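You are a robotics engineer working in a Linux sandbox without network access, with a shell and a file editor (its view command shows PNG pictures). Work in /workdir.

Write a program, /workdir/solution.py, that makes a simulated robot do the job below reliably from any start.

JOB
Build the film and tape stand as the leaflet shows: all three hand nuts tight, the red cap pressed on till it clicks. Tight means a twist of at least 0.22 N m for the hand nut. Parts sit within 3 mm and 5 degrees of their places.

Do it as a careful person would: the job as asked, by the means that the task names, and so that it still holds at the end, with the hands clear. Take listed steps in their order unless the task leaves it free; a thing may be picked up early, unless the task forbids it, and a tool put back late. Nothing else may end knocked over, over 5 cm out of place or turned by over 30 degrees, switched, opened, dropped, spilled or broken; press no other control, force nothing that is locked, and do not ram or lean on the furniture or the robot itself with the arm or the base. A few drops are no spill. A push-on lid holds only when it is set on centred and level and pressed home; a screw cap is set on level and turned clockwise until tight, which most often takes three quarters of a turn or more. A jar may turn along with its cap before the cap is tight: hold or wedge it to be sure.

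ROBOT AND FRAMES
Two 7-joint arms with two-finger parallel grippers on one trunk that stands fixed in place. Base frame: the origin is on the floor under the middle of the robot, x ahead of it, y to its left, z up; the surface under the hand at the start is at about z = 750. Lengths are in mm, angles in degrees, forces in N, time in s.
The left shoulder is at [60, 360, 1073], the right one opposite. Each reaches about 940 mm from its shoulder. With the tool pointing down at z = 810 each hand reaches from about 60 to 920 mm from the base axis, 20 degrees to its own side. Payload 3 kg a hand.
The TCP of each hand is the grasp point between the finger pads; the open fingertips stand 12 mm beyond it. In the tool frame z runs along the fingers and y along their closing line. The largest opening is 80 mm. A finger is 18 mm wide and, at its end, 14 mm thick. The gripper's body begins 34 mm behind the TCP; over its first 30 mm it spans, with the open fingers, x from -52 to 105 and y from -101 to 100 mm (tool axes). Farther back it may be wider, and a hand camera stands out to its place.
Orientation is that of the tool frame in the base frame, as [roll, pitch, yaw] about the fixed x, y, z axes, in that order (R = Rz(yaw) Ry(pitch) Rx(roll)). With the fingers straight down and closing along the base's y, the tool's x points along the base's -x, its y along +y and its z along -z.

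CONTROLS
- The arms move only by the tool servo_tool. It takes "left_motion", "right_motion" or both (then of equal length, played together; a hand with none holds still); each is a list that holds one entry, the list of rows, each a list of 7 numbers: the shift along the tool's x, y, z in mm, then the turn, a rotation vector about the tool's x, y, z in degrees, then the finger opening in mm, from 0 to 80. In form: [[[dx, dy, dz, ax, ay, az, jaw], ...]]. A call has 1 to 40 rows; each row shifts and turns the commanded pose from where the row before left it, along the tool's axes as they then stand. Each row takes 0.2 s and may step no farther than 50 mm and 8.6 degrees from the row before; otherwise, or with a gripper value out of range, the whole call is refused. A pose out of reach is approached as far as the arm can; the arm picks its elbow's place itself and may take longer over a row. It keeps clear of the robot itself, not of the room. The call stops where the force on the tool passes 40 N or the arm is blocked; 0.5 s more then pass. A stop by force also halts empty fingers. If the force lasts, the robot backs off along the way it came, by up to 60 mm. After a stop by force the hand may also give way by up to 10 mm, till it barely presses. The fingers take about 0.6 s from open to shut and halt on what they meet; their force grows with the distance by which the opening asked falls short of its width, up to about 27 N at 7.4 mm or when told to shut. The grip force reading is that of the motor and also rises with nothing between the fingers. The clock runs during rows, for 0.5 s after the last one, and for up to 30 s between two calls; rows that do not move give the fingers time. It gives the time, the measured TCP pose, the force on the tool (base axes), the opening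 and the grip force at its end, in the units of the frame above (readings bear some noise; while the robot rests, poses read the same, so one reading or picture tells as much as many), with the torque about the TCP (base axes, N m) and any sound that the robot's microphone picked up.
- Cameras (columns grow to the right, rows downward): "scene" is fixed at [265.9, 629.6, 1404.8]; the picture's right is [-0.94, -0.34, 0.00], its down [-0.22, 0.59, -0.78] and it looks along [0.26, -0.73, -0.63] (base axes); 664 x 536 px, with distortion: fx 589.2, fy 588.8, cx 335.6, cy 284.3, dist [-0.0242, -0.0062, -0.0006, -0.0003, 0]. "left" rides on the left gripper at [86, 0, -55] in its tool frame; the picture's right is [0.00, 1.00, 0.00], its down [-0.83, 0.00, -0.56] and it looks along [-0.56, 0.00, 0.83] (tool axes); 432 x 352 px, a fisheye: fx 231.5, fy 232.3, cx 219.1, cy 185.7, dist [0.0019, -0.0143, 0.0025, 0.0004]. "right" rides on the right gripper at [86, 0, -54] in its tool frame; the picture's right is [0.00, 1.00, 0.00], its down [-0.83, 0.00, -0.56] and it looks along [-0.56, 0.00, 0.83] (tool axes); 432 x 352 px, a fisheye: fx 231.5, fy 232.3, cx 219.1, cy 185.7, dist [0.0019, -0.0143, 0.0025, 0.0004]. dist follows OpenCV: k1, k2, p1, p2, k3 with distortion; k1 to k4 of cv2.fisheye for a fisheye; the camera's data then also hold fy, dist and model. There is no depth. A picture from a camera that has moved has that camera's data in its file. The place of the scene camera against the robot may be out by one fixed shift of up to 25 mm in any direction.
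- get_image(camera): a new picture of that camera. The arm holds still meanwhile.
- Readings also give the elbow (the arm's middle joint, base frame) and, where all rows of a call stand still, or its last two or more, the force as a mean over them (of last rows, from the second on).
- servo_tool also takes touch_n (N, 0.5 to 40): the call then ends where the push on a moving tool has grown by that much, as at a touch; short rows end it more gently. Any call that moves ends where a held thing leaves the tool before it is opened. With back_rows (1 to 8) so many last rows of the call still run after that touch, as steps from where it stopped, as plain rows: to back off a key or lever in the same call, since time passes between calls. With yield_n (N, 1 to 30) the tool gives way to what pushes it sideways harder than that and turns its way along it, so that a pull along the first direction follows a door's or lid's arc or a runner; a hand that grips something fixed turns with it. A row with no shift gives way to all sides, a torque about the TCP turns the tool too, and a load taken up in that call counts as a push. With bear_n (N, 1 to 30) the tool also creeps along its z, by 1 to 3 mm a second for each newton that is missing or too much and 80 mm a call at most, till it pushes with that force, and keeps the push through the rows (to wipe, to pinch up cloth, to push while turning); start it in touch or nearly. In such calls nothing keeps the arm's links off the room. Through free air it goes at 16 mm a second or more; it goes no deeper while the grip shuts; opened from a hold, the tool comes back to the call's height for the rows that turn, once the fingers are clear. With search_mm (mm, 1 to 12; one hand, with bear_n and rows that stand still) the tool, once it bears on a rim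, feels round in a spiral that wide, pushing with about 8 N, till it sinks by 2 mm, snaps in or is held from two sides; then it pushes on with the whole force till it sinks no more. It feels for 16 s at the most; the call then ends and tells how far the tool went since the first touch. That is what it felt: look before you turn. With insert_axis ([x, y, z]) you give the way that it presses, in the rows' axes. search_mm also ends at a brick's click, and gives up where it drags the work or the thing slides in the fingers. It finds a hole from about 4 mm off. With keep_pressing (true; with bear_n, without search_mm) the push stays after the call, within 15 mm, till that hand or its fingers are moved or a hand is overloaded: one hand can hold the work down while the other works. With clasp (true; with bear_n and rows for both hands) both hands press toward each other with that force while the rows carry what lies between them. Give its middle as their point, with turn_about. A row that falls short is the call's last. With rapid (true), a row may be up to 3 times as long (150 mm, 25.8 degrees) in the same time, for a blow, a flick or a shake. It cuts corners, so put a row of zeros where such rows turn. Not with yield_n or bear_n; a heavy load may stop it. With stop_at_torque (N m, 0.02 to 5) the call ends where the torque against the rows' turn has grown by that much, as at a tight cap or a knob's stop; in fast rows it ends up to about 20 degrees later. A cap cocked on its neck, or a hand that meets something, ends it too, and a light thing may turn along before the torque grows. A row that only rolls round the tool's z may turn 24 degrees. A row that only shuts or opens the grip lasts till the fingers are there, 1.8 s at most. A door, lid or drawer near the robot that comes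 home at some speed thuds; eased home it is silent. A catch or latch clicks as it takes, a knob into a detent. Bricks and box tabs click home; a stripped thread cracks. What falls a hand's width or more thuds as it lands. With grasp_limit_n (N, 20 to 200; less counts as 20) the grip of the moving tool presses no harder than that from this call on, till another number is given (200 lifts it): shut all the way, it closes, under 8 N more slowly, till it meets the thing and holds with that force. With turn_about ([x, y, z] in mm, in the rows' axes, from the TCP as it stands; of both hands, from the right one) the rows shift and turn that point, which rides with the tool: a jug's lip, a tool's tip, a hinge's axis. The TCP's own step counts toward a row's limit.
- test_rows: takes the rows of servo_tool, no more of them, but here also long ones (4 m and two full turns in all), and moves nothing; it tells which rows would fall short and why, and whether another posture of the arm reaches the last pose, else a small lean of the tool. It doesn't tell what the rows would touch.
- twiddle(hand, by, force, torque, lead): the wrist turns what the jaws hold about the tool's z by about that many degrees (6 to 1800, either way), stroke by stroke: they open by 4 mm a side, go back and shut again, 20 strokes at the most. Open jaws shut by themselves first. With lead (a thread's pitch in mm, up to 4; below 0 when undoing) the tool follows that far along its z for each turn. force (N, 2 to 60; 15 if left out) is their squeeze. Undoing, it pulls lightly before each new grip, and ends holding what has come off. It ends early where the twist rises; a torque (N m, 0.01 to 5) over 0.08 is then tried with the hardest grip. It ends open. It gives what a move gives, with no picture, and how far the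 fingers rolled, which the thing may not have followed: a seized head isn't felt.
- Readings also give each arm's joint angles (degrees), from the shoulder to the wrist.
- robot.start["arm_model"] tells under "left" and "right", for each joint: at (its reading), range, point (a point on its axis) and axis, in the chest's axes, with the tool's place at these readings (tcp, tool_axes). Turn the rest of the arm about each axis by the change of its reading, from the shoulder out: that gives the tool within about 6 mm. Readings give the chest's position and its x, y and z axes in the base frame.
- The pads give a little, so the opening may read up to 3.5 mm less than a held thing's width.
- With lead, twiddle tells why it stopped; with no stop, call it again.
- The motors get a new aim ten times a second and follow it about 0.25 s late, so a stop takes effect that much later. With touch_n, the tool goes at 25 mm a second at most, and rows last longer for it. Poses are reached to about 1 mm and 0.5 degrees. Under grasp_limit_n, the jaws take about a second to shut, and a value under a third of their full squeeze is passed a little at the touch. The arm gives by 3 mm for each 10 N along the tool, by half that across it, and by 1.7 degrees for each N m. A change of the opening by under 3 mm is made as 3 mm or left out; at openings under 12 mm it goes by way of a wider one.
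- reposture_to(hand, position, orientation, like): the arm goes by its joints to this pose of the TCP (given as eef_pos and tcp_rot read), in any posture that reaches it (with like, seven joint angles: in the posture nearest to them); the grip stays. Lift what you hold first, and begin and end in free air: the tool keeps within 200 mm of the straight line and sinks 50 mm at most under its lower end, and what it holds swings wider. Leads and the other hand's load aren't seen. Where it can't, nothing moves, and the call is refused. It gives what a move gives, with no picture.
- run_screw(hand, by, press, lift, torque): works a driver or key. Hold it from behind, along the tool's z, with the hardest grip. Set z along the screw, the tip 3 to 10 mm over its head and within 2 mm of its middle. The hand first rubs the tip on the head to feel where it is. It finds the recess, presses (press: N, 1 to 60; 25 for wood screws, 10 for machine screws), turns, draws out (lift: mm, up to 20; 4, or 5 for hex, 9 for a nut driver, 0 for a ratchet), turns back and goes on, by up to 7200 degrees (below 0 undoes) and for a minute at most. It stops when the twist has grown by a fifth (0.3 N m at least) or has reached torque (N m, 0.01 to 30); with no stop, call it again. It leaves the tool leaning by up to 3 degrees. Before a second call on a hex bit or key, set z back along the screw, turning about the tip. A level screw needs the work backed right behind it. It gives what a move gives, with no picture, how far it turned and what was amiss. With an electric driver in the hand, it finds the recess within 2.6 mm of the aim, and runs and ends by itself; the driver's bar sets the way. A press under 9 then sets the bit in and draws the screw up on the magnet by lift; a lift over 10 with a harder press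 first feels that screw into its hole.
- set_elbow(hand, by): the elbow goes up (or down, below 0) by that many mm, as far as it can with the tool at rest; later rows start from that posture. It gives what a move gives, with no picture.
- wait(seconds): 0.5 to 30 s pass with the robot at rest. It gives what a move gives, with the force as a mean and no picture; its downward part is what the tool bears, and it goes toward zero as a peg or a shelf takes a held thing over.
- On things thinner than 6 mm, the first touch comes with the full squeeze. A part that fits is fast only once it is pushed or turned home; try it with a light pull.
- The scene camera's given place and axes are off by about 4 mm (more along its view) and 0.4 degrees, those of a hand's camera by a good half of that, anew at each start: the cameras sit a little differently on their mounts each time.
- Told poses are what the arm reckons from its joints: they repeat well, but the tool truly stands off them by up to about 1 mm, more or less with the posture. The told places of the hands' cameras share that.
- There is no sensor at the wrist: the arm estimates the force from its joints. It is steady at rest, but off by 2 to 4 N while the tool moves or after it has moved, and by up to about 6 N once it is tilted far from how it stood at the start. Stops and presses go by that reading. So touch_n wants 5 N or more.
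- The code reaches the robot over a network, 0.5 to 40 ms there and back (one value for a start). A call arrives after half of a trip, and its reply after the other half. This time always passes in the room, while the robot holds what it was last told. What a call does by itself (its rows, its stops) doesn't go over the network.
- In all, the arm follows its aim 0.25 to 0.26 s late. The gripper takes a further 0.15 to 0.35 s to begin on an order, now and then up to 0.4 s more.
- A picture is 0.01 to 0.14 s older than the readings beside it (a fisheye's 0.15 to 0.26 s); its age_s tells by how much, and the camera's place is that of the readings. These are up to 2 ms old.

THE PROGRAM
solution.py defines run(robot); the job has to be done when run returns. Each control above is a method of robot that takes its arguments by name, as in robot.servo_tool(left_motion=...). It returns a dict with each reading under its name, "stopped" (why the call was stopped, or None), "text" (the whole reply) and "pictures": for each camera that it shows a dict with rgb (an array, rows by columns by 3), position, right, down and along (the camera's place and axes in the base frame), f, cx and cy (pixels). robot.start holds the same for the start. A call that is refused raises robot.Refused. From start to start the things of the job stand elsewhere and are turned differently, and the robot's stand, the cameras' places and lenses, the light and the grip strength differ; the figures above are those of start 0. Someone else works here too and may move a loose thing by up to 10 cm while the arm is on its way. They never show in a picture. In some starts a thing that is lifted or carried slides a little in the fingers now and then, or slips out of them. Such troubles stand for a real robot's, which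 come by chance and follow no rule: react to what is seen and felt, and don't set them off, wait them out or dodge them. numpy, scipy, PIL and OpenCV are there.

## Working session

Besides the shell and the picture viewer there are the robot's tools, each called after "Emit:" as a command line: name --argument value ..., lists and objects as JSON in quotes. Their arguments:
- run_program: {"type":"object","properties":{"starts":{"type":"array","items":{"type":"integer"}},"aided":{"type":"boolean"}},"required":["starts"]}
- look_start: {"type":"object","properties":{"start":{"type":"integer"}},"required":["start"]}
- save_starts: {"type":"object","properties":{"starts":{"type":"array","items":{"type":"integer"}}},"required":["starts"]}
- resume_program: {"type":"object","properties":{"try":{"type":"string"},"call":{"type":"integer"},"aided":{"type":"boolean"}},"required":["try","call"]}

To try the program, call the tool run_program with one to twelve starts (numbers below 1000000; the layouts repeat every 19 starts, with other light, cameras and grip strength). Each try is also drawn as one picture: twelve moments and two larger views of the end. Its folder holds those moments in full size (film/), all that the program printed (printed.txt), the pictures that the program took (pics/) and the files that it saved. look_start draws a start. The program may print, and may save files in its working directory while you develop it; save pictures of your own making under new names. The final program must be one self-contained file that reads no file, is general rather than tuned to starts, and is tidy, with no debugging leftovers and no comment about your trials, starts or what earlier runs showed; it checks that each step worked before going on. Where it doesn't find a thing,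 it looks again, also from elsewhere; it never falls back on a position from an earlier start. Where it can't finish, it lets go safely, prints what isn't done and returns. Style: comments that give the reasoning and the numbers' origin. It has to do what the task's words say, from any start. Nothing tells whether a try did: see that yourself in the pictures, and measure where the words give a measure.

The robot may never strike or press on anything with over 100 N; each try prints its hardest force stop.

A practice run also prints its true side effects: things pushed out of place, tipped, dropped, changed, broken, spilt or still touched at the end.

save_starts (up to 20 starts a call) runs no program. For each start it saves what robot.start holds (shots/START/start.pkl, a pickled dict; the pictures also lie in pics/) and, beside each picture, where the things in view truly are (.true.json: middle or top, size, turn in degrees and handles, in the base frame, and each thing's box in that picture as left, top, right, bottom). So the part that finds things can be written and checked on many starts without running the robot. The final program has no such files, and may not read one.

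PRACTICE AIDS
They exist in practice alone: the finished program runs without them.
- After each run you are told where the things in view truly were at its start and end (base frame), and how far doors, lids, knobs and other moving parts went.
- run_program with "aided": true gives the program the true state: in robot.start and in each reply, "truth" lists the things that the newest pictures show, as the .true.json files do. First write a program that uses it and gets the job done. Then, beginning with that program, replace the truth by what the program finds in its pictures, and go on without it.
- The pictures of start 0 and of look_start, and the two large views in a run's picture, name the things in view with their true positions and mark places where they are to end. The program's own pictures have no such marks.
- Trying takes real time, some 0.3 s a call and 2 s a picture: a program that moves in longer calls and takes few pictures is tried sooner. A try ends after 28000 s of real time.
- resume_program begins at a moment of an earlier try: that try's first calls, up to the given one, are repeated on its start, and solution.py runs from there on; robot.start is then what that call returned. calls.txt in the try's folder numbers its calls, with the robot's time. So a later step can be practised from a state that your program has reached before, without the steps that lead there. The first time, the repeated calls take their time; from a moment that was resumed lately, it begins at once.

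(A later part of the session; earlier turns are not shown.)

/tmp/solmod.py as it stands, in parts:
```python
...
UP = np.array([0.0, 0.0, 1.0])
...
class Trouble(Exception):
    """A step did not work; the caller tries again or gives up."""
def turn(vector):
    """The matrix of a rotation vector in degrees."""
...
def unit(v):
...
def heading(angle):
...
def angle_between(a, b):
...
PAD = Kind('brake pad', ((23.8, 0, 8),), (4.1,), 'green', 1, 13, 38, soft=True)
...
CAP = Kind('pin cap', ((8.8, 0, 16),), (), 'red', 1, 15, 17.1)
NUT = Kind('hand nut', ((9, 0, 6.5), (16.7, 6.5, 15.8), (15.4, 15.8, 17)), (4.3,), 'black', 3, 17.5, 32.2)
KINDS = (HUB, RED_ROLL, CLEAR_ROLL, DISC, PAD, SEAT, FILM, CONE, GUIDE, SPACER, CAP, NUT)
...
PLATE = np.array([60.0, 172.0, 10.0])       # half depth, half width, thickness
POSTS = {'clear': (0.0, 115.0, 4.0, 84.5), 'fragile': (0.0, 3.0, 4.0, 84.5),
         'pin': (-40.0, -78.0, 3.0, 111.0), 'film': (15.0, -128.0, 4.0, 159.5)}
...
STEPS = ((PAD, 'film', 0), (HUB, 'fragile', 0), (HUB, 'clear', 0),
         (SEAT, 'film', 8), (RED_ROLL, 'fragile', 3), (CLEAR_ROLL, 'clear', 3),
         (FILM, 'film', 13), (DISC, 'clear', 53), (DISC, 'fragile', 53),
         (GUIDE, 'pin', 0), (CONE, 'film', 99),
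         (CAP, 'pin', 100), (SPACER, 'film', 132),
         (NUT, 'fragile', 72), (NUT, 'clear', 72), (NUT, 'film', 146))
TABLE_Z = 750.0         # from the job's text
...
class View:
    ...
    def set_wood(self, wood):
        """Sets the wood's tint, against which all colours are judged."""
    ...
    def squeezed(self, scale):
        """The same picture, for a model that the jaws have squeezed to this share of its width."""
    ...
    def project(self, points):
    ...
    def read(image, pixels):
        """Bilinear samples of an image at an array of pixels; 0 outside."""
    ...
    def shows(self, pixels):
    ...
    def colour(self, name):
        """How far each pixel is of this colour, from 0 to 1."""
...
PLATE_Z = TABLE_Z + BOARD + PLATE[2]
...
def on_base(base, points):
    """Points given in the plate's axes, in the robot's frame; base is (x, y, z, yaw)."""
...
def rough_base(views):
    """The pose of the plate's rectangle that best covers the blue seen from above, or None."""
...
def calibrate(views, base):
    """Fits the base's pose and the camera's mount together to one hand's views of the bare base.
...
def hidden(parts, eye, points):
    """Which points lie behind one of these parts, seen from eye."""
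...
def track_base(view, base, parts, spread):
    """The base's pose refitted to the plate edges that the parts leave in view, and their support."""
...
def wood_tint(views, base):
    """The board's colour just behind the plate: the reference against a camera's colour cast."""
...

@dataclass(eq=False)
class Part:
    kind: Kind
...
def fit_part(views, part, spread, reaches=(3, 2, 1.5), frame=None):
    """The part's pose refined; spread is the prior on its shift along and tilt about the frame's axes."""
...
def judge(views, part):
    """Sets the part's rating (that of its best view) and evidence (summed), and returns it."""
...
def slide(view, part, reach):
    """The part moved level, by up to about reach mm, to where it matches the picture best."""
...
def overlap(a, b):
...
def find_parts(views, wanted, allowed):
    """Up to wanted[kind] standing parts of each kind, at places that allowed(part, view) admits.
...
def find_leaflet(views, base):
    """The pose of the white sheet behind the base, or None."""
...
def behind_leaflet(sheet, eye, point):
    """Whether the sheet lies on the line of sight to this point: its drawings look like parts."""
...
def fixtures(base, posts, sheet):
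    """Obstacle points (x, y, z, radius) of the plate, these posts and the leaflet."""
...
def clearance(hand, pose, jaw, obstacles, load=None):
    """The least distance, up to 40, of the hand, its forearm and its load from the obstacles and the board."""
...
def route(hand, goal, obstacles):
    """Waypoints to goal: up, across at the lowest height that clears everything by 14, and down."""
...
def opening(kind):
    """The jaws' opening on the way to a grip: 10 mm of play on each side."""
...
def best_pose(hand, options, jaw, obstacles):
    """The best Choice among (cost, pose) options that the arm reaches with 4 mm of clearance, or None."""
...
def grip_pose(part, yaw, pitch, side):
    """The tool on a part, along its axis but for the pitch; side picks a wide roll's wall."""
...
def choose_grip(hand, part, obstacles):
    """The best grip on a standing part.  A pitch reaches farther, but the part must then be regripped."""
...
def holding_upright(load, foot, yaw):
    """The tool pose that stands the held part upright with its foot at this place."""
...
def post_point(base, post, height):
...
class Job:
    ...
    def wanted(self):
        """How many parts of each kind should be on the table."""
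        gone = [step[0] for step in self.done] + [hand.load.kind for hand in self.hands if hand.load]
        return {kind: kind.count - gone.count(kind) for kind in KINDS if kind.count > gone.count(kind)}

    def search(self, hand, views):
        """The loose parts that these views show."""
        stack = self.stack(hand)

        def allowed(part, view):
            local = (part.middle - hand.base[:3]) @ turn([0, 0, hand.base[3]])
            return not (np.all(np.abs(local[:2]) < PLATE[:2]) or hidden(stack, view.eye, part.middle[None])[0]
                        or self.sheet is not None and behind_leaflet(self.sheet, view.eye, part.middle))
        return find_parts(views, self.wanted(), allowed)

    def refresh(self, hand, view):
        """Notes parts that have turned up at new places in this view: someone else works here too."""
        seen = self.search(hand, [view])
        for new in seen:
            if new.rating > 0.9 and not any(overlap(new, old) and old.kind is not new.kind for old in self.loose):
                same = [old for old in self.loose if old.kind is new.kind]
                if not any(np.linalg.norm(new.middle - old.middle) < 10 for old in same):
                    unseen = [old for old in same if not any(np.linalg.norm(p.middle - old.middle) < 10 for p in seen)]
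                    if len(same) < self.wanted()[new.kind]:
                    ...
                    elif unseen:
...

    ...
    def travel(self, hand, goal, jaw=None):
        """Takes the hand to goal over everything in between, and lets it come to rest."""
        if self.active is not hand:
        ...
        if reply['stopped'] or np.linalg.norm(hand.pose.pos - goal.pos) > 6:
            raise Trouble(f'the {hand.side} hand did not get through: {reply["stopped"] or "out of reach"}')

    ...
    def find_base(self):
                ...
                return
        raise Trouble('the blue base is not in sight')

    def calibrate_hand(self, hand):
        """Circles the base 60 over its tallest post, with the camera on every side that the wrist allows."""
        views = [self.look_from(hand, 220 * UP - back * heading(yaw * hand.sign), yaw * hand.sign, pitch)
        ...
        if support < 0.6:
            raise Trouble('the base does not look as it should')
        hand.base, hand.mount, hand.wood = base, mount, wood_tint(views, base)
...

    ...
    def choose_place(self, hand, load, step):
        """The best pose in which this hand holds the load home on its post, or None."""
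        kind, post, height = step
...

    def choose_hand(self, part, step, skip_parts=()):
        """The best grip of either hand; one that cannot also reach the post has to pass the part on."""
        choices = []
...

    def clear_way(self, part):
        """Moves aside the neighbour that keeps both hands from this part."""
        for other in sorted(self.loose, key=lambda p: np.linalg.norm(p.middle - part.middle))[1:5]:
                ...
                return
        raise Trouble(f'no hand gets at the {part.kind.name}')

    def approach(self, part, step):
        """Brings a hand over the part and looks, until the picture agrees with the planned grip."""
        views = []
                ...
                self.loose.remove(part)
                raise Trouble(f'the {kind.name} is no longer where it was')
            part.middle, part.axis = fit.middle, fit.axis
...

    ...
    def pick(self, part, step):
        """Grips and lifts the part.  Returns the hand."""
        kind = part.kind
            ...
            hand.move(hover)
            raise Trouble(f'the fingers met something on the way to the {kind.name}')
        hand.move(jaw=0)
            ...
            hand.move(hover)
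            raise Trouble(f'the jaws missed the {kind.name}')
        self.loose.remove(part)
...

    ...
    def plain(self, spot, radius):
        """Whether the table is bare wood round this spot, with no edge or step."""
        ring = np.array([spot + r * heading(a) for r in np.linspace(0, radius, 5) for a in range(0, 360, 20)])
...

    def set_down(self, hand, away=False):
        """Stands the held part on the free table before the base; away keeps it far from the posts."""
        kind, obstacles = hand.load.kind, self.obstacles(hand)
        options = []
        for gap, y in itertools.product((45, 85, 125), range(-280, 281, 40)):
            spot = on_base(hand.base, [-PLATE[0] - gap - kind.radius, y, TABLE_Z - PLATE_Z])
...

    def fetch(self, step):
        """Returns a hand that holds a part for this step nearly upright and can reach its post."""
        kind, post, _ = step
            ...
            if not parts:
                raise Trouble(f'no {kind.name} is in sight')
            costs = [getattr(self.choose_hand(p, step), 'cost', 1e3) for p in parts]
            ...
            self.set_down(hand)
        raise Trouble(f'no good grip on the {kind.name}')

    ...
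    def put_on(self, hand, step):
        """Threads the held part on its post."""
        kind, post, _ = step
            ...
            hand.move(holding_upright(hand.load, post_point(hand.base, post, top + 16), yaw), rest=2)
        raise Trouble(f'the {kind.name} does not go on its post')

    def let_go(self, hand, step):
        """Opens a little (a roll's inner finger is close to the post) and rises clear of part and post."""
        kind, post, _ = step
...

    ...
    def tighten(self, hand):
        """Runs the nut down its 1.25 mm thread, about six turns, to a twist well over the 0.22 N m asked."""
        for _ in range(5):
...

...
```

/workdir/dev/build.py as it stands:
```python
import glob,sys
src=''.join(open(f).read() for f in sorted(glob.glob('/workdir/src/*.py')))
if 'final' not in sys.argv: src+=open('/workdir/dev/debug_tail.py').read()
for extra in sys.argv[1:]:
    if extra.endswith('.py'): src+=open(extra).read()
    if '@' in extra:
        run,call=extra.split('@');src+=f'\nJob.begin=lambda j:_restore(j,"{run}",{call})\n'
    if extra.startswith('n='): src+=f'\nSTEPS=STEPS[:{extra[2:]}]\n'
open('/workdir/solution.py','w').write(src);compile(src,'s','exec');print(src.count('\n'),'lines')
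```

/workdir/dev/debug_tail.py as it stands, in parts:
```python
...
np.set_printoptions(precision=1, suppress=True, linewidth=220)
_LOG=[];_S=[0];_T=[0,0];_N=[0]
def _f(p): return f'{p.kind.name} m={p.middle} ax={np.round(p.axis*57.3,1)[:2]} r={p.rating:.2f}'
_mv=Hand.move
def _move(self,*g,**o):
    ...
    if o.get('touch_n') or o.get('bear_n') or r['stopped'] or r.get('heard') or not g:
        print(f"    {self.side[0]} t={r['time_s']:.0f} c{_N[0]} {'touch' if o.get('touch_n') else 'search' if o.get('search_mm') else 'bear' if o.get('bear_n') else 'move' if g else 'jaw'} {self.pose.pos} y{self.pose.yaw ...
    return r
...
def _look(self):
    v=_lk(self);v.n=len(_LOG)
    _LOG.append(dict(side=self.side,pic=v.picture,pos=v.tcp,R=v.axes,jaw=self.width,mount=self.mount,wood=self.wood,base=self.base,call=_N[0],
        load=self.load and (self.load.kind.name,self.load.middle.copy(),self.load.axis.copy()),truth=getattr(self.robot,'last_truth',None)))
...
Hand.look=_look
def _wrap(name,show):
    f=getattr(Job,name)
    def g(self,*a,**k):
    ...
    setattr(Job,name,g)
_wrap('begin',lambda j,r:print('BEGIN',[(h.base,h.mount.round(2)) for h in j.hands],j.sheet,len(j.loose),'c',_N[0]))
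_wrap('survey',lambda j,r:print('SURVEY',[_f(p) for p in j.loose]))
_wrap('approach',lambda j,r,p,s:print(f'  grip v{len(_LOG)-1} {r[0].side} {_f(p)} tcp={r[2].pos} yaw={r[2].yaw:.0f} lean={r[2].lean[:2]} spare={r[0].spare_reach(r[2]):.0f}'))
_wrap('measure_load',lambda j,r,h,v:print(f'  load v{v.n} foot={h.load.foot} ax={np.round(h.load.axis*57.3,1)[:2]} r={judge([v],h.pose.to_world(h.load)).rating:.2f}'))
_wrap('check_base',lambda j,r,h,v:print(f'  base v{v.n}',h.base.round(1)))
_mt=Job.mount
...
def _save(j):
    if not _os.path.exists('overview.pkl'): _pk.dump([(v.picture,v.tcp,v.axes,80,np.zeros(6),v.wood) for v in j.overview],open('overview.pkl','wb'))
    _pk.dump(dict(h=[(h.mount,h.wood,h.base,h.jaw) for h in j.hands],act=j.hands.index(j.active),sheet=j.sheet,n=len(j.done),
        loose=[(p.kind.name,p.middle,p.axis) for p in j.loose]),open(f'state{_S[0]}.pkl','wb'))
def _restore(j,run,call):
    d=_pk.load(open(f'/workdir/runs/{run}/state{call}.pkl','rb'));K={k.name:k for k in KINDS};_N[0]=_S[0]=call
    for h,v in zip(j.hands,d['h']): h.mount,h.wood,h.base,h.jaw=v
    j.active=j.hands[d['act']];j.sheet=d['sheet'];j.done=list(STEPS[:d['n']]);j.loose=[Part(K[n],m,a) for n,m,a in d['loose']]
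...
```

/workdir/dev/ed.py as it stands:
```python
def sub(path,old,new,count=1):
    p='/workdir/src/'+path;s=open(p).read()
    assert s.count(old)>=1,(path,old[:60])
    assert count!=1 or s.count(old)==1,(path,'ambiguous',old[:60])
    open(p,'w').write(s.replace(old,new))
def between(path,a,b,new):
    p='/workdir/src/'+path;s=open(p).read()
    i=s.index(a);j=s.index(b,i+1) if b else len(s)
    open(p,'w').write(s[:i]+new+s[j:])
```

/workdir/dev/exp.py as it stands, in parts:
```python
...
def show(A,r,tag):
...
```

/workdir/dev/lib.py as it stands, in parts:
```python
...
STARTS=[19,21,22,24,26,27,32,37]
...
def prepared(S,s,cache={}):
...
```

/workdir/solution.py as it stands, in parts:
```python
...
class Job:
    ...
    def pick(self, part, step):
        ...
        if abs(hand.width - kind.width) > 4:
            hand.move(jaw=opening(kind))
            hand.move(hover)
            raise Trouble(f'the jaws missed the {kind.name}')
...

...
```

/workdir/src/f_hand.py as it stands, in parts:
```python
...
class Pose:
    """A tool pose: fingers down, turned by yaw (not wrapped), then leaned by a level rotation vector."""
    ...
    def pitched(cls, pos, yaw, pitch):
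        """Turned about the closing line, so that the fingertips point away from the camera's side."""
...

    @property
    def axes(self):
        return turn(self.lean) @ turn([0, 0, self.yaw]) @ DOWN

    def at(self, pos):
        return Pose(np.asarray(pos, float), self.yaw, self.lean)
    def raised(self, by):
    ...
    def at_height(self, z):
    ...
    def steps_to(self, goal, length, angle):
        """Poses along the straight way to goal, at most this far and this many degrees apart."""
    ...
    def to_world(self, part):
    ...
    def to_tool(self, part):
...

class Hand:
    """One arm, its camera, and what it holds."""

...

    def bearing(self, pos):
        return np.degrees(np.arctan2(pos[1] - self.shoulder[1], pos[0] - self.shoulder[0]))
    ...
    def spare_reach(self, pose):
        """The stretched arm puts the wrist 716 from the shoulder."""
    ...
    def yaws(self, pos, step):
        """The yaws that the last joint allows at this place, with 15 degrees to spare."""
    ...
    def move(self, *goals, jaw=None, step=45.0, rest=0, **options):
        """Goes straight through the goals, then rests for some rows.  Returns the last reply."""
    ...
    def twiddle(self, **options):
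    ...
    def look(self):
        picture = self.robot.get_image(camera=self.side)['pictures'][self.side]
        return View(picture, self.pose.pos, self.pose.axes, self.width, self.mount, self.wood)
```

```bash
cd /workdir && cat > src/h_job.py <<'EOF'
# ---------------------------------------------------------------------------------------------
# The job
# ---------------------------------------------------------------------------------------------

TOUCH = 8.0     # a touch: safely over the 2 to 4 N by which the force reading drifts in motion
PALM = 32.0     # a post may reach this far past the TCP: the palm begins at 34

# Views of one hand's half of the table, from 245 over the plate: ahead, outward, yaw and pitch.
FIRST_VIEWS = ((110, 120, 0, -10), (110, 340, 0, -10), (-20, 340, 0, -5))
MORE_VIEWS = ((-110, 60, 0, -10), (-110, 400, 0, -10), (70, 500, 0, -10), (170, 240, 0, -15), (130, 200, -110, -10))


def on_post(base, kind, post, height):
    return Part(kind, post_point(base, post, height + kind.height / 2))


class Job:
    def __init__(self, robot):
        self.hands = [Hand(robot, 'left'), Hand(robot, 'right')]
        self.active = None      # the hand over the table; the other one is parked
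        self.base = self.sheet = None
        self.loose = []         # the parts on the table
        self.done = []          # the steps that are finished
        self.overview = []      # views of the bare table, to find room for setting a part down
        self.source = None      # the pose in which the held part was taken

    # ----- what stands where -----

    def stack(self, skip_post=None):
        return [on_post(self.base, *step) for step in self.done if step[1] != skip_post]

    def obstacles(self, skip_parts=(), skip_post=None):
        parts = [p for p in self.loose if p not in skip_parts] + self.stack(skip_post)
        posts = [post for name, post in POSTS.items() if name != skip_post]
        return np.vstack([fixtures(self.base, posts, self.sheet), *map(surface, parts)])

    def wanted(self):
        """How many parts of each kind should be on the table."""
        gone = [step[0] for step in self.done] + [hand.load.kind for hand in self.hands if hand.load]
        return {kind: kind.count - gone.count(kind) for kind in KINDS if kind.count > gone.count(kind)}

    def missing(self, kind):
        return sum(p.kind is kind for p in self.loose) < self.wanted().get(kind, 0)

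    def search(self, views):
        """The loose parts that these views show."""
        stack = self.stack()

        def allowed(part, view):
            local = (part.middle - self.base[:3]) @ turn([0, 0, self.base[3]])
            return not (np.all(np.abs(local[:2]) < PLATE[:2]) or hidden(stack, view.eye, part.middle[None])[0]
                        or self.sheet is not None and behind_leaflet(self.sheet, view.eye, part.middle))
        return find_parts(views, self.wanted(), allowed)

    def refresh(self, view):
        """Notes parts that have turned up at new places in this view: someone else works here too."""
        seen = self.search([view])
        for new in seen:
            if new.rating > 0.9 and not any(overlap(new, old) and old.kind is not new.kind for old in self.loose):
                same = [old for old in self.loose if old.kind is new.kind]
                if not any(np.linalg.norm(new.middle - old.middle) < 10 for old in same):
                    unseen = [old for old in same if not any(np.linalg.norm(p.middle - old.middle) < 10 for p in seen)]
                    if self.missing(new.kind):
                        self.loose.append(new)
                    elif unseen:
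                        old = min(unseen, key=lambda p: np.linalg.norm(p.middle - new.middle))
                        old.middle, old.axis = new.middle, new.axis

    def follow_base(self, hand, view):
        """Refits the base, which is loose and may creep as parts are felt onto its posts.  Tells if it fits."""
        base = track_base(view, self.base, self.done, self.loose + ([hand.held] if hand.load else []))
        self.base = self.base if base is None else base
        return base is not None

    # ----- getting about -----

    def park(self, hand):
        if self.base is None:
            hand.move(Pose(np.array([400.0, 430.0 * hand.sign, 1070.0])))
        else:
            hand.move(*route(hand, Pose(np.array([400, self.base[1] + 430 * hand.sign, 1070])), self.obstacles()))

    def travel(self, hand, goal, jaw=None):
        """Takes the hand to goal over everything in between, and lets it come to rest."""
        if self.active is not hand:
            self.park(self.hands[1 - self.hands.index(hand)])
            self.active = hand
        hand.jaw = hand.jaw if jaw is None else jaw
        reply = hand.move(*route(hand, goal, self.obstacles()), rest=2)
        if not reply['stopped'] and np.linalg.norm(hand.pose.pos - goal.pos) > 2:
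            reply = hand.move(goal, rest=2)
        if reply['stopped'] or np.linalg.norm(hand.pose.pos - goal.pos) > 6:
            raise Trouble(f'the {hand.side} hand did not get through: {reply["stopped"] or "out of reach"}')

    def look_from(self, hand, pos, yaw, pitch=0):
        """A view from this place, or from the nearest one that the arm reaches with room to spare."""
        pose, obstacles = Pose.pitched(pos, yaw, pitch), self.obstacles()
        for _ in range(60):
            if hand.spare_reach(pose) < 10:
                pose = pose.at(pose.pos - 10 * heading(hand.bearing(pose.pos)))
            elif clearance(hand, pose, 80, obstacles, hand.load) < 12:
                pose = pose.raised(10)
            else:
                break
        self.travel(hand, pose, jaw=None if hand.load else 80)
        return hand.look()

    # ----- looking round -----

    def find_base(self):
        left, right = self.hands
        self.park(right)
        self.active = left
        views = []
        for x, y in ((420, 60), (420, -130), (560, 200), (330, 0)):
            left.move(Pose(np.array([x, y, 1090.0])), jaw=80, rest=2)
            views.append(left.look())
            self.base = rough_base(views)
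            if self.base is not None:
                return
        raise Trouble('the blue base is not in sight')

    def calibrate_hand(self, hand):
        """Circles the base 60 over its tallest post, with the camera on every side that the wrist allows."""
        views = [self.look_from(hand, self.base[:3] + 220 * UP - back * heading(yaw * hand.sign), yaw * hand.sign, pitch)
                 for yaw, pitch, back in ((60, 0, 100), (0, 0, 100), (-70, 10, 150), (-140, -20, 0),
                                          (-70, -10, 45), (0, -15, 20))]
        rough = rough_base(views)
        base, mount, support = calibrate(views, self.base if rough is None else rough)
        if support < 0.6:
            raise Trouble('the base does not look as it should')
        self.base, hand.mount, hand.wood = base, mount, wood_tint(views, base)
        for view in views:
            view.set_wood(hand.wood)
        self.overview += views

    def side_views(self, hand, places):
        return [self.look_from(hand, self.base[:3] + [x, y * hand.sign, 245], yaw * hand.sign, pitch)
                for x, y, yaw, pitch in places]

    def begin(self):
        self.find_base()
        views = []
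        for hand in self.hands:
            self.calibrate_hand(hand)
            views += self.side_views(hand, FIRST_VIEWS)
        self.sheet = find_leaflet(views, self.base)
        self.loose = self.search(views)

    def survey(self, kind):
        """Looks over the whole table anew, and from elsewhere if a part of this kind is still missing."""
        views = []
        for places in (FIRST_VIEWS, MORE_VIEWS):
            for hand in sorted(self.hands, key=lambda hand: hand is not self.active):
                views += self.side_views(hand, places)
            self.loose = self.search(views)
            if not self.missing(kind):
                break

    def refind_base(self, hand):
        """Finds the base again after it has been moved farther than one close view can follow."""
        views = [self.look_from(hand, self.base[:3] + [-130, y, 290], 0, -10) for y in (90, -90)]
        rough = rough_base(views)
        self.base = self.base if rough is None else rough
        if not any([self.follow_base(hand, view) for view in views]):
            raise Trouble('the base is no longer where it was')

    # ----- taking a part -----

    def choose_place(self, hand, load, step):
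        """The best pose in which this hand holds the load home on its post, or None."""
        kind, post, height = step
        foot = post_point(self.base, post, max(height, POSTS[post][3] - PALM - kind.grip))
        options = [(0, holding_upright(load, foot, yaw)) for yaw in hand.yaws(foot, 10.6)]
        return best_pose(hand, options, kind.width + 16, self.obstacles(skip_post=post))

    def choose_hand(self, part, step, skip_parts=()):
        """The best grip of either hand; one that cannot also reach the post has to pass the part on."""
        choices = []
        for hand in self.hands:
            choice = choose_grip(hand, part, self.obstacles(skip_parts=(part, *skip_parts)))
            if choice:
                choice.cost += 3 * (hand is not self.active) - 0.02 * hand.sign * (part.middle[1] - self.base[1])
                if step:
                    place = self.choose_place(hand, grip_pose(part, 0, 0, 1).to_tool(part), step)
                    choice.cost += min(place.cost, 30) if place else 45
                choices.append(choice)
        return min(choices, key=lambda choice: choice.cost, default=None)

    def clear_way(self, part):
        """Moves aside the neighbour that keeps both hands from this part."""
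        for other in sorted(self.loose, key=lambda p: np.linalg.norm(p.middle - part.middle))[1:5]:
            if self.choose_hand(part, None, (other,)) and self.choose_hand(other, None):
                self.set_down(self.pick(other, None), away=True)
                return
        raise Trouble(f'no hand gets at the {part.kind.name}')

    def approach(self, part, step):
        """Brings a hand over the part and looks, until the picture agrees with the planned grip."""
        kind, views = part.kind, []
        for _ in range(6):
            choice = self.choose_hand(part, step)
            if choice is None:
                self.clear_way(part)
                continue
            hand, hover = choice.hand, hover_over(choice.pose, kind)
            if views and hand is self.active and len(hand.aim.steps_to(hover, 7, 12)) == 1:
                return hand, choice.pose
            views = views if hand is self.active else []
            self.travel(hand, hover, jaw=opening(kind))
            view = hand.look()
            before = part.middle
            self.refresh(view)
            moved = part.middle is not before
            views = [view] + ([] if moved else views[:1])
            # One view tells the height poorly, so the height found before is kept close.
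            lean = 1 if kind.radius < 20 else 5
            fit = fit_part(views, slide(view, part, 6), (3, 3, 3 if moved else 1, lean, lean), (5, 3, 2, 1.5))
            if fit.tilt < 3:    # on the board's edge a part leans by 4 degrees or more
                fit = fit_part(views, Part(kind, fit.middle), (3, 3, 1, 0.01, 0.01), (2, 1.5))
            if judge([view], fit).rating < 0.62:
                raise Trouble(f'the {kind.name} is no longer where it was')
            part.middle, part.axis = fit.middle, fit.axis
        raise Trouble(f'no steady look at the {kind.name}')

    def grasp(self, hand, part, grip):
        """Comes down round the part and grips it; the soft pad as lightly as the jaws can hold."""
        kind = part.kind
        hand.move(hover_over(grip, kind), jaw=opening(kind))
        hand.move(grip, step=5, rest=1, touch_n=TOUCH)
        if np.linalg.norm(hand.pose.pos - grip.pos) > 4:
            raise Trouble(f'the fingers met something on the way to the {kind.name}')
        hand.move(jaw=0, grasp_limit_n=20 if kind.soft else 200)
        if abs(hand.width - kind.width) > 4:
            raise Trouble(f'the jaws missed the {kind.name}')
        hand.load = hand.pose.to_tool(part)
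        hand.load.middle[1] = np.sign(hand.load.middle[1]) * kind.wall      # the jaws have centred it

    def pick(self, part, step):
        """Grips and lifts the part.  Returns the hand."""
        hand, self.source = self.approach(part, step)
        self.grasp(hand, part, self.source)
        self.loose.remove(part)
        stopped = hand.move(hover_over(self.source, part.kind).raised(10), step=15, rest=2)['stopped']
        hand.measure_load()
        if stopped:
            raise Trouble(f'the {part.kind.name} did not come up')
        return hand

    # ----- setting a part down -----

    def plain(self, spot, radius):
        """Whether the table is bare wood round this spot, with no edge or step."""
        ring = np.array([spot + r * heading(a) for r in np.linspace(0, radius, 5) for a in range(0, 360, 20)])
        for view in self.overview:
            pixels = view.project(ring)
            if view.shows(pixels).all() and view.read(view.colour('wood'), pixels).min() > 0.5:
                return True
        return False

    def set_down(self, hand, away=False):
        """Stands the held part on the free table before the base; away keeps it far from the posts.

        Where there is no room, it goes back to where it came from.
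        """
        kind, obstacles = hand.load.kind, self.obstacles()
        options = []
        for gap, y in itertools.product((45, 85, 125), range(-280, 281, 40)):
            spot = on_base(self.base, [-PLATE[0] - gap - kind.radius, y, TABLE_Z - PLATE_Z])
            room = (np.linalg.norm(obstacles[:, :2] - spot[:2], axis=1)).min() - kind.radius
            if room > 35 and self.plain(spot, kind.radius + 8):
                cost = (-0.2 * gap - 0.1 * y * hand.sign if away else 0.03 * abs(y)) + 0.3 * max(0, 90 - room)
                options += [(cost, holding_upright(hand.load, spot, yaw)) for yaw in hand.yaws(spot, 21)]
        choice = best_pose(hand, options, opening(kind), obstacles)
        rest = choice.pose if choice else self.source
        self.travel(hand, rest.raised(25))
        foot = rest.to_world(hand.load).foot
        hand.measure_load()
        if choice:
            rest = holding_upright(hand.load, foot, rest.yaw)
        hand.move(rest.raised(9), step=10)
        hand.move(rest.raised(-3), step=1.5, touch_n=TOUCH - 2)
        self.loose.append(hand.held)
        hand.let_go(kind, hover_over(hand.aim, kind).pos[2], opening(kind))

    def fetch(self, step):
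        """Returns a hand that holds a part for this step nearly upright and can reach its post."""
        kind = step[0]
        for _ in range(4):
            parts = [p for p in self.loose if p.kind is kind]
            if not parts:
                raise Trouble(f'no {kind.name} is in sight')
            costs = [getattr(self.choose_hand(p, step), 'cost', 1e3) for p in parts]
            hand = self.pick(parts[int(np.argmin(costs))], step)
            if angle_between(hand.load.axis, -UP) < 6 and self.choose_place(hand, hand.load, step):
                return hand
            self.set_down(hand)
        raise Trouble(f'no good grip on the {kind.name}')

    # ----- putting a part on its post -----

    def foot_height(self, hand):
        return hand.held.foot[2] - self.base[2]

    def off_post(self, hand, post):
        return np.linalg.norm((hand.held.foot - post_point(self.base, post, 0))[:2])

    def centre_pad(self, hand):
        """Brings the pad's bore right over the post's tip.  Tells if it did.

        The grip pinches the soft bore, so the pad goes on only as it is let go, and tips off if it
        is a millimetre out.  Centred, it takes the bevelled tip in and lies 0.8 lower than beside it.
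        """
        over = hand.aim

        def touch(aside):
            hand.move(hand.aim.at_height(over.pos[2]), over.at(over.pos + aside * over.axes[:, 1]), rest=1)
            hand.move(hand.aim.raised(-11), step=1, touch_n=TOUCH - 2)
            return hand.pose.pos[2]

        beside = touch(3.5), touch(-3.5)
        for _ in range(5 if np.ptp(beside) < 0.45 else 0):
            if touch(0) > np.mean(beside) - 0.6:
                hand.move(rest=3, bear_n=TOUCH, search_mm=3)
            if hand.pose.pos[2] <= np.mean(beside) - 0.6:
                return hand.width > EMPTY
        return False

    def lower(self, hand, step):
        """Lowers the held part along its post as far as it goes, or as the palm allows.  Tells if it got there.

        It can catch on the post's tip and on ledges in its bore; there it is felt free.
        """
        kind, post, height = step
        # A nut meets its thread 7 over its place, and the cap its catch 2 over it.
        seat = height + {NUT: 7, CAP: 2}.get(kind, 0)

        def short(margin):      # where the palm stops it, a part slides on by itself
            return min(self.foot_height(hand) - seat + margin, hand.pose.pos[2] - self.base[2] - POSTS[post][3] + PALM)

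        for _ in range(6):
            hand.move(hand.aim.raised(-short(3)), step=3, touch_n=TOUCH)
            if short(0) > 3:    # it may just have slid in the fingers, and feeling round would then drag the base
                self.follow_base(hand, hand.measure_load())
            if short(0) <= 3:
                return True
            caught = hand.pose.pos[2]
            if self.off_post(hand, post) < 4:
                hand.move(rest=3, bear_n=TOUCH, search_mm=4)
            if self.off_post(hand, post) > 4 or hand.pose.pos[2] > caught - 1.5:
                break
            if short(0) <= 3:
                return True
        return False

    def put_on(self, hand, step):
        """Threads the held part on its post."""
        kind, post, _ = step
        top = POSTS[post][3]
        for _ in range(4):
            choice = self.choose_place(hand, hand.load, step)
            if choice is None:
                break
            self.travel(hand, holding_upright(hand.load, post_point(self.base, post, top + 16), choice.pose.yaw))
            if not self.follow_base(hand, hand.measure_load()):
                self.refind_base(hand)
                continue
            hand.move(holding_upright(hand.load, post_point(self.base, post, top + 5), choice.pose.yaw), step=8, rest=1)
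            if self.centre_pad(hand) if kind is PAD else self.lower(hand, step):
                return
            hand.move(hand.aim.raised(top + 16 - self.foot_height(hand)), step=10)
        raise Trouble(f'the {kind.name} does not go on its post')

    def regrip(self, step, rise):
        """Takes hold of a part that hangs on its post this far over its place, and works it down."""
        kind, post, height = step
        part = on_post(self.base, kind, post, height + rise)
        load = grip_pose(part, 0, 0, 1).to_tool(part)
        choices = [self.choose_place(hand, load, (kind, post, height + rise)) for hand in self.hands]
        choice = min(filter(None, choices), key=lambda c: c.cost + 3 * (c.hand is not self.active), default=None)
        if choice is None or height + rise + kind.grip < POSTS[post][3] - PALM:
            raise Trouble(f'no hand gets at the {kind.name} on its post')
        self.travel(choice.hand, choice.pose.at_height(self.base[2] + POSTS[post][3] + 40), jaw=opening(kind))
        self.grasp(choice.hand, part, choice.pose)
        self.lower(choice.hand, step)

    def leave_post(self, hand, step):
        """Opens a little (a roll's inner finger is close to the post) and rises clear of part and post."""
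        kind, post, _ = step
        top = max(hand.pose.pos[2] + kind.height - kind.grip, self.base[2] + POSTS[post][3])
        hand.let_go(kind, top + 40, kind.width + (7 if kind.wall else 16))

    def press_cap(self, hand, step):
        """Presses the cap ever harder with the shut fingertips until it clicks: 5 to about 25 N by the job's text.

        In the grip it would slide up at about 22 N.
        """
        kind, post, height = step
        over = hand.aim.at(post_point(self.base, post, height + kind.height + 22))
        hand.move(jaw=0)
        hand.move(over, step=10, rest=1)
        hand.move(over.raised(-12), step=2, touch_n=TOUCH)
        for force in (13, 20, 26, 30):
            if not hand.clicked:
                hand.move(rest=6, bear_n=force)
        hand.move(over.raised(25), step=10)
        return hand.clicked

    def tighten(self, hand):
        """Runs the nut down its 1.25 mm thread, about six turns, to a twist well over the 0.22 N m asked."""
        for _ in range(5):
            stopped = hand.twiddle(by=1800, force=20, lead=1.25, torque=0.3)['stopped']
            if stopped:
                return 'twist' in stopped
        return False

    def height_on_post(self, step):
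        """Looks at the post from up to three sides; returns how far over its place the part sits, or None."""
        kind, post, height = step
        hand, top = self.active, POSTS[post][3]
        over = post_point(self.base, post, max(top, height + kind.height) + 40)
        for yaw in (hand.aim.yaw, *hand.bearing(over) + hand.sign * np.array([40, -60])):
            view = self.look_from(hand, over - 60 * heading(yaw), yaw)
            self.follow_base(hand, view)
            parts = [judge([view], on_post(self.base, kind, post, z)) for z in np.arange(height, top + 3, 2.0)]
            best = judge([view], fit_part([view], max(parts, key=lambda p: p.evidence), (0.4, 0.4, 4, 0.5, 0.5)))
            if best.rating > 0.6:
                return best.foot[2] - self.base[2] - height
        return None

    # ----- the steps -----

    def free_hand(self, step):
        """After trouble: lets a held part go where it is safe, on its post or on the table."""
        hand, (kind, post, _) = self.active, step
        hand.move(rest=3)
        if hand.load and hand.width > EMPTY:
            threaded = self.off_post(hand, post) < 4 and self.foot_height(hand) < POSTS[post][3] - 4
            if not (threaded and hand.load.kind is kind):
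                self.set_down(hand)
                return
        hand.let_go(kind, max(hand.pose.pos[2], self.base[2] + 200), hand.width + (7 if kind.wall else 16))

    def mount(self, step):
        """One step of the leaflet.  A look at the post decides whether it is done, or where to take it up again."""
        kind = step[0]
        rise, fast = None, kind not in (NUT, CAP)
        for hand in self.hands:
            hand.clicked = False
        for _ in range(6):
            try:
                if rise is None:
                    if self.missing(kind):
                        self.survey(kind)
                    self.put_on(self.fetch(step), step)
                else:
                    self.regrip(step, rise)
                fast = self.tighten(self.active) if kind is NUT else fast
                self.leave_post(self.active, step)
                fast = self.press_cap(self.active, step) if kind is CAP else fast
            except Trouble as trouble:
                print(trouble)
                self.free_hand(step)
            rise = self.height_on_post(step)
            if rise is None:
                self.survey(kind)
            elif fast and rise < 3:     # the job's 3 mm; parts that are home read up to 1.6
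                self.done.append(step)
                return
        raise Trouble(f'the {kind.name} is not home on its post')

    def build(self):
        self.begin()
        for step in STEPS[len(self.done):]:
            self.mount(step)
        self.park(self.active)


def run(robot):
    job = Job(robot)
    try:
        job.build()
    except (Trouble, robot.Refused) as trouble:
        print(trouble)
        print('not done:', ', '.join(f'{kind.name} on the {post} post' for kind, post, _ in STEPS[len(job.done):]))
EOF
cat > /tmp/e.py <<'EOF'
from ed import *
sub('g_plan.py','@dataclass(eq=False)\nclass Choice','''def hover_over(grip, kind):
    """The pose over a grip that has the fingertips 28 over the part's top."""
    return grip.raised(kind.height - kind.grip + 40)


@dataclass(eq=False)
class Choice''')
sub('f_hand.py','class Hand:\n','''EMPTY = 9.5     # jaws nearer than this hold no part: a post is 8 thick, and a roll's wall 12


class Hand:
''')
sub('f_hand.py','    def bearing(self, pos):','''    @property
    def held(self):
        return self.pose.to_world(self.load)

    def bearing(self, pos):''')
sub('f_hand.py','''self.width, self.mount, self.wood)
''','''self.width, self.mount, self.wood)

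    def let_go(self, kind, height, jaw):
        """Opens at least this far, gives the part time to settle, and rises to this height."""
        self.load = None
        self.move(jaw=max(self.jaw, jaw), rest=3)
        self.move(self.aim.at_height(height), step=20)

    def measure_load(self):
        """Looks how the part sits in the fingers, and returns the view.

        One view can hardly tell a slide down from a shift toward the camera or a small swing about
        the closing line.  Gravity favours the slide, so the others must fit clearly better.
        """
        held, axes = self.held, self.pose.axes
        if self.width < EMPTY:
            raise Trouble(f'the {held.kind.name} has slipped out of the fingers')
        plain_view = self.look()
        view = plain_view.squeezed((self.width + 1) / (2 * held.kind.radius)) if held.kind.soft else plain_view
        fits = []
        for sag, swung in ((0, None), (4, None), (9, None), (0, 0), (0, 10), (0, -10), (0, 25), (0, -25)):
            rotation = turn((swung or 0) * axes[:, 1])
            axis = rotation @ held.axis
            start = Part(held.kind, self.pose.pos + rotation @ (held.middle - self.pose.pos) - sag * UP, axis)
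            frame = np.c_[unit(np.cross(axes[:, 1], axis)), unit(np.cross(axis, np.cross(axes[:, 1], axis))), axis]
            spread = (0.4, 0.7, 3, 0.4, 0.4) if swung is None else (3, 1.5, 3, 1, 3)
            fit = judge([view], fit_part([view], start, spread, (7, 4, 2.5, 1.5, 1.5), frame))
            fit.evidence += 0.2 * abs(fit.evidence) + 3 if swung is None else 0
            fits.append(fit)
        best = max(fits, key=lambda fit: fit.evidence)
        if best.rating > 0.45:      # chance gives about 0.3; then the last measure stands
            self.load = self.pose.to_tool(best)
        return plain_view
''')
sub('f_hand.py','def let_go(self, kind, height, jaw)','def let_go(self, height, jaw)')
sub('h_job.py','hand.let_go(kind, ','hand.let_go(',0)
EOF
dev/py /tmp/e.py; python3 - <<'EOF'
p='/workdir/dev/debug_tail.py';s=open(p).read()
s=s.replace("F{self.force}","F{np.array(r[self.side+'_force'])}")
s=s.replace("base=self.base,call","base=_J[0].base,done=len(_J[0].done),call").replace("_LOG=[];","_J=[0];_LOG=[];")
s=s.replace("def _wrap(name,show):\n    f=getattr(Job,name)","_ini=Job.__init__\ndef _init(s,r): _ini(s,r);_J[0]=s\nJob.__init__=_init\ndef _wrap(name,show,Job=Job):\n    f=getattr(Job,name)")
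s=s.replace("[(h.base,h.mount.round(2)) for h in j.hands],j.sheet","j.base,[h.mount for h in j.hands],j.sheet")
s=s.replace("lambda j,r:print('SURVEY',[_f(p) for p in j.loose])","lambda j,r,k:print('SURVEY',len(j.loose),'of',sum(j.wanted().values()),[_f(p) for p in j.loose if p.kind is k])")
s=s.replace("r[2]","r[1]")
s=s.replace("_wrap('measure_load',lambda j,r,h,v:print(f'  load v{v.n} foot={h.load.foot} ax={np.round(h.load.axis*57.3,1)[:2]} r={judge([v],h.pose.to_world(h.load)).rating:.2f}'))","_wrap('measure_load',lambda h,v:print(f'  load v{v.n} foot={h.load.foot} ax={np.round(h.load.axis*57.3,1)[:2]} r={judge([v],h.held).rating:.2f}'),Hand)")
s=s.replace("_wrap('check_base',lambda j,r,h,v:print(f'  base v{v.n}',h.base.round(1)))","_wrap('follow_base',lambda j,r,h,v:print(f'  base v{v.n}',j.base.round(1),'' if r else 'LOST'))\n_wrap('height_on_post',lambda j,r,s:print('RISE',r and round(r,1)))\n_wrap('set_down',lambda j,r,h:print('SETDOWN',_f(j.loose[-1])))")
s=s.replace("dict(h=[(h.mount,h.wood,h.base,h.jaw) for h in j.hands]","dict(base=j.base,h=[(h.mount,h.wood,j.base,h.jaw) for h in j.hands]")
s=s.replace("h.mount,h.wood,h.base,h.jaw=v","h.mount,h.wood,j.base,h.jaw=v")
open(p,'w').write(s)
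EOF
python3 dev/build.py; cat > /tmp/c.py <<'EOF'
from rv import *
from solmod import *
for s in STARTS[:5]:
    D=prepared(S,s);print(s,[(c['b'].round(1),c['m'].round(1),round(c['q'],2)) for c in D['cal'].values()])
EOF
dev/py /tmp/c.py
```

```text
1572 lines
19 [(array([ 5.233e+02, -1.404e+02,  7.657e+02, -2.000e-01]), array([ 1.2, -0.3, -5.2,  0.2, -0.2,  0.1]), np.float32(0.88)), (array([ 5.222e+02, -1.394e+02,  7.660e+02, -5.000e-01]), array([ 0.7, -0.2, -1.4,  0.3, -0.1, -0. ]), np.float32(0.88))]
21 [(array([6.225e+02, 1.020e+01, 7.661e+02, 1.000e-01]), array([ 0.1,  0.6,  0.6,  0.2, -0.2, -0. ]), np.float32(0.89)), (array([624.6,  10.1, 766.2,  -0. ]), array([ 0.4, -0.7,  3.5,  0. , -0. , -0. ]), np.float32(0.87))]
22 [(array([ 5.730e+02, -9.080e+01,  7.659e+02, -2.000e-01]), array([ 1.3,  0.9,  0.1,  0.3, -0.2,  0.1]), np.float32(0.91)), (array([571.2, -89.7, 765.8,   0. ]), array([-1. ,  0.2, -2.9,  0.2,  0. , -0.1]), np.float32(0.89))]
24 [(array([ 5.227e+02, -1.387e+02,  7.657e+02, -1.000e-01]), array([ 0.5, -0.7, -4.1,  0.1, -0.1,  0.1]), np.float32(0.89)), (array([ 5.241e+02, -1.407e+02,  7.663e+02,  1.000e-01]), array([0.7, 1.6, 5.6, 0.2, 0. , 0.1]), np.float32(0.88))]
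26 [(array([ 6.228e+02,  9.400e+00,  7.660e+02, -2.000e-01]), array([ 1.8,  0.7,  1. ,  0.1, -0.2,  0.1]), np.float32(0.86)), (array([ 6.231e+02,  9.800e+00,  7.660e+02, -4.000e-01]), array([ 1.2, -0.4,  0.1,  0.1, -0.2, -0.1]), np.float32(0.86))]
```

```bash
cd /workdir && cat > /tmp/e.py <<'EOF'
from ed import *
sub('h_job.py','''        self.loose = self.search(views)

    def survey(self, kind):
        """Looks over the whole table anew, and from elsewhere if a part of this kind is still missing."""''','''        self.loose = self.search(views)
        if any(map(self.missing, KINDS)):
            self.survey()

    def survey(self):
        """Looks over the whole table anew, and from elsewhere too if a part is still missing."""''')
sub('h_job.py',"            if not self.missing(kind):\n                break","            if not any(map(self.missing, KINDS)):\n                break")
sub('h_job.py',"""            raise Trouble(f'the jaws missed""","""            hand.move(jaw=opening(kind))
            raise Trouble(f'the jaws missed""")
sub('h_job.py','''        """Opens a little (a roll's inner finger is close to the post) and rises clear of part and post."""''','''        """Lets go and rises clear of part and post."""''')
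sub('h_job.py',"hand.let_go(top + 40, kind.width + (7 if kind.wall else 16))","hand.let_go(top + 40, release(kind))")
sub('h_job.py',"best_pose(hand, options, kind.width + 16,","best_pose(hand, options, release(kind),")
sub('g_plan.py','def hover_over','''def release(kind):
    """The jaws' opening to let go on the stand; a roll's inner finger is then close to the hub's stem."""
    return kind.width + (7 if kind.wall else 16)


def hover_over''')
between('h_job.py','    def free_hand','','''    def free_hand(self, step):
        """After trouble: lets a held part go where it is safe, on its post or on the table."""
        hand, (kind, post, _) = self.active, step
        hand.move(rest=3)
        if hand.load and hand.width > EMPTY:
            threaded = self.off_post(hand, post) < 4 and self.foot_height(hand) < POSTS[post][3] - 4
            if not (threaded and hand.load.kind is kind):
                self.set_down(hand)
                return
        hand.let_go(max(hand.pose.pos[2], self.base[2] + 200), release(kind))

    def work(self, step, rise):
        """Puts the step's part on, or works it down if it hangs by this rise.  Tells if it was made fast."""
        kind = step[0]
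        if rise is None:
            self.put_on(self.fetch(step), step)
        else:
            self.regrip(step, rise)
        tight = kind is not NUT or self.tighten(self.active)
        self.leave_post(self.active, step)
        return self.press_cap(self.active, step) if kind is CAP else tight

    def mount(self, step):
        """One step of the leaflet.  A look at the post decides whether it is done, or where to take it up again."""
        kind = step[0]
        rise, troubled, fast = None, False, kind not in (NUT, CAP)
        for hand in self.hands:
            hand.clicked = False
        for attempt in range(7):
            try:
                if troubled:
                    self.free_hand(step)
                    troubled = False
                if attempt:
                    rise = self.height_on_post(step)
                if fast and rise is not None and rise < 3:      # the job's 3 mm; parts that are home read up to 1.6
                    return
                if rise is None and (attempt or self.missing(kind)):
                    self.survey()
                    if attempt and self.missing(kind):      # its twin must not go on top of it
                        raise Trouble(f'a {kind.name} is lost')
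                fast = self.work(step, rise)
            except Trouble as trouble:
                print(trouble)
                troubled = True
        raise Trouble(f'the {kind.name} is not home on its post')

    def build(self):
        self.begin()
        for step in STEPS[len(self.done):]:
            self.mount(step)
            self.done.append(step)
        self.park(self.active)

    def give_up(self):
        """Sets down what is still held, on the free table or else right below, and rises."""
        hand = self.active
        if hand is not None and hand.load:
            try:
                self.free_hand(STEPS[len(self.done)])
            except Trouble:
                hand.move(hand.aim.raised(TABLE_Z - hand.held.foot[2]), step=4, touch_n=TOUCH)
                hand.let_go(PLATE_Z + 200, opening(hand.load.kind))


def run(robot):
    job = Job(robot)
    try:
        job.build()
    except (Trouble, robot.Refused) as trouble:
        job.give_up()
        print(f'stopped, as {trouble}; not done:')
        for kind, post, _ in STEPS[len(job.done):]:
            print(f'  the {kind.name} on the {post} post')
''')
EOF
dev/py /tmp/e.py; python3 - <<'EOF'
p='/workdir/dev/debug_tail.py';s=open(p).read()
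s=s.replace("lambda j,r,k:print('SURVEY',len(j.loose),'of',sum(j.wanted().values()),[_f(p) for p in j.loose if p.kind is k])","lambda j,r:print('SURVEY',len(j.loose),'of',sum(j.wanted().values()),[k.name for k in KINDS if j.missing(k)],'\\n   ',[(p.kind.name,*p.middle.round().astype(int).tolist()) for p in j.loose])")
s=s.replace("def _f(p):","_pr=print\ndef print(*a,**k):\n    with open('log.txt','a') as f: _pr(*a,file=f)\n    if a and (isinstance(a[0],Exception) or str(a[0]).startswith(('END','stopped','!'))): _pr(f'[{len(_J[0].done)}]',*a)\ndef _f(p):")
open(p,'w').write(s)
EOF
sed -i 's/printed.txt/log.txt/' dev/lg; python3 dev/build.py
```

```text
1605 lines
```

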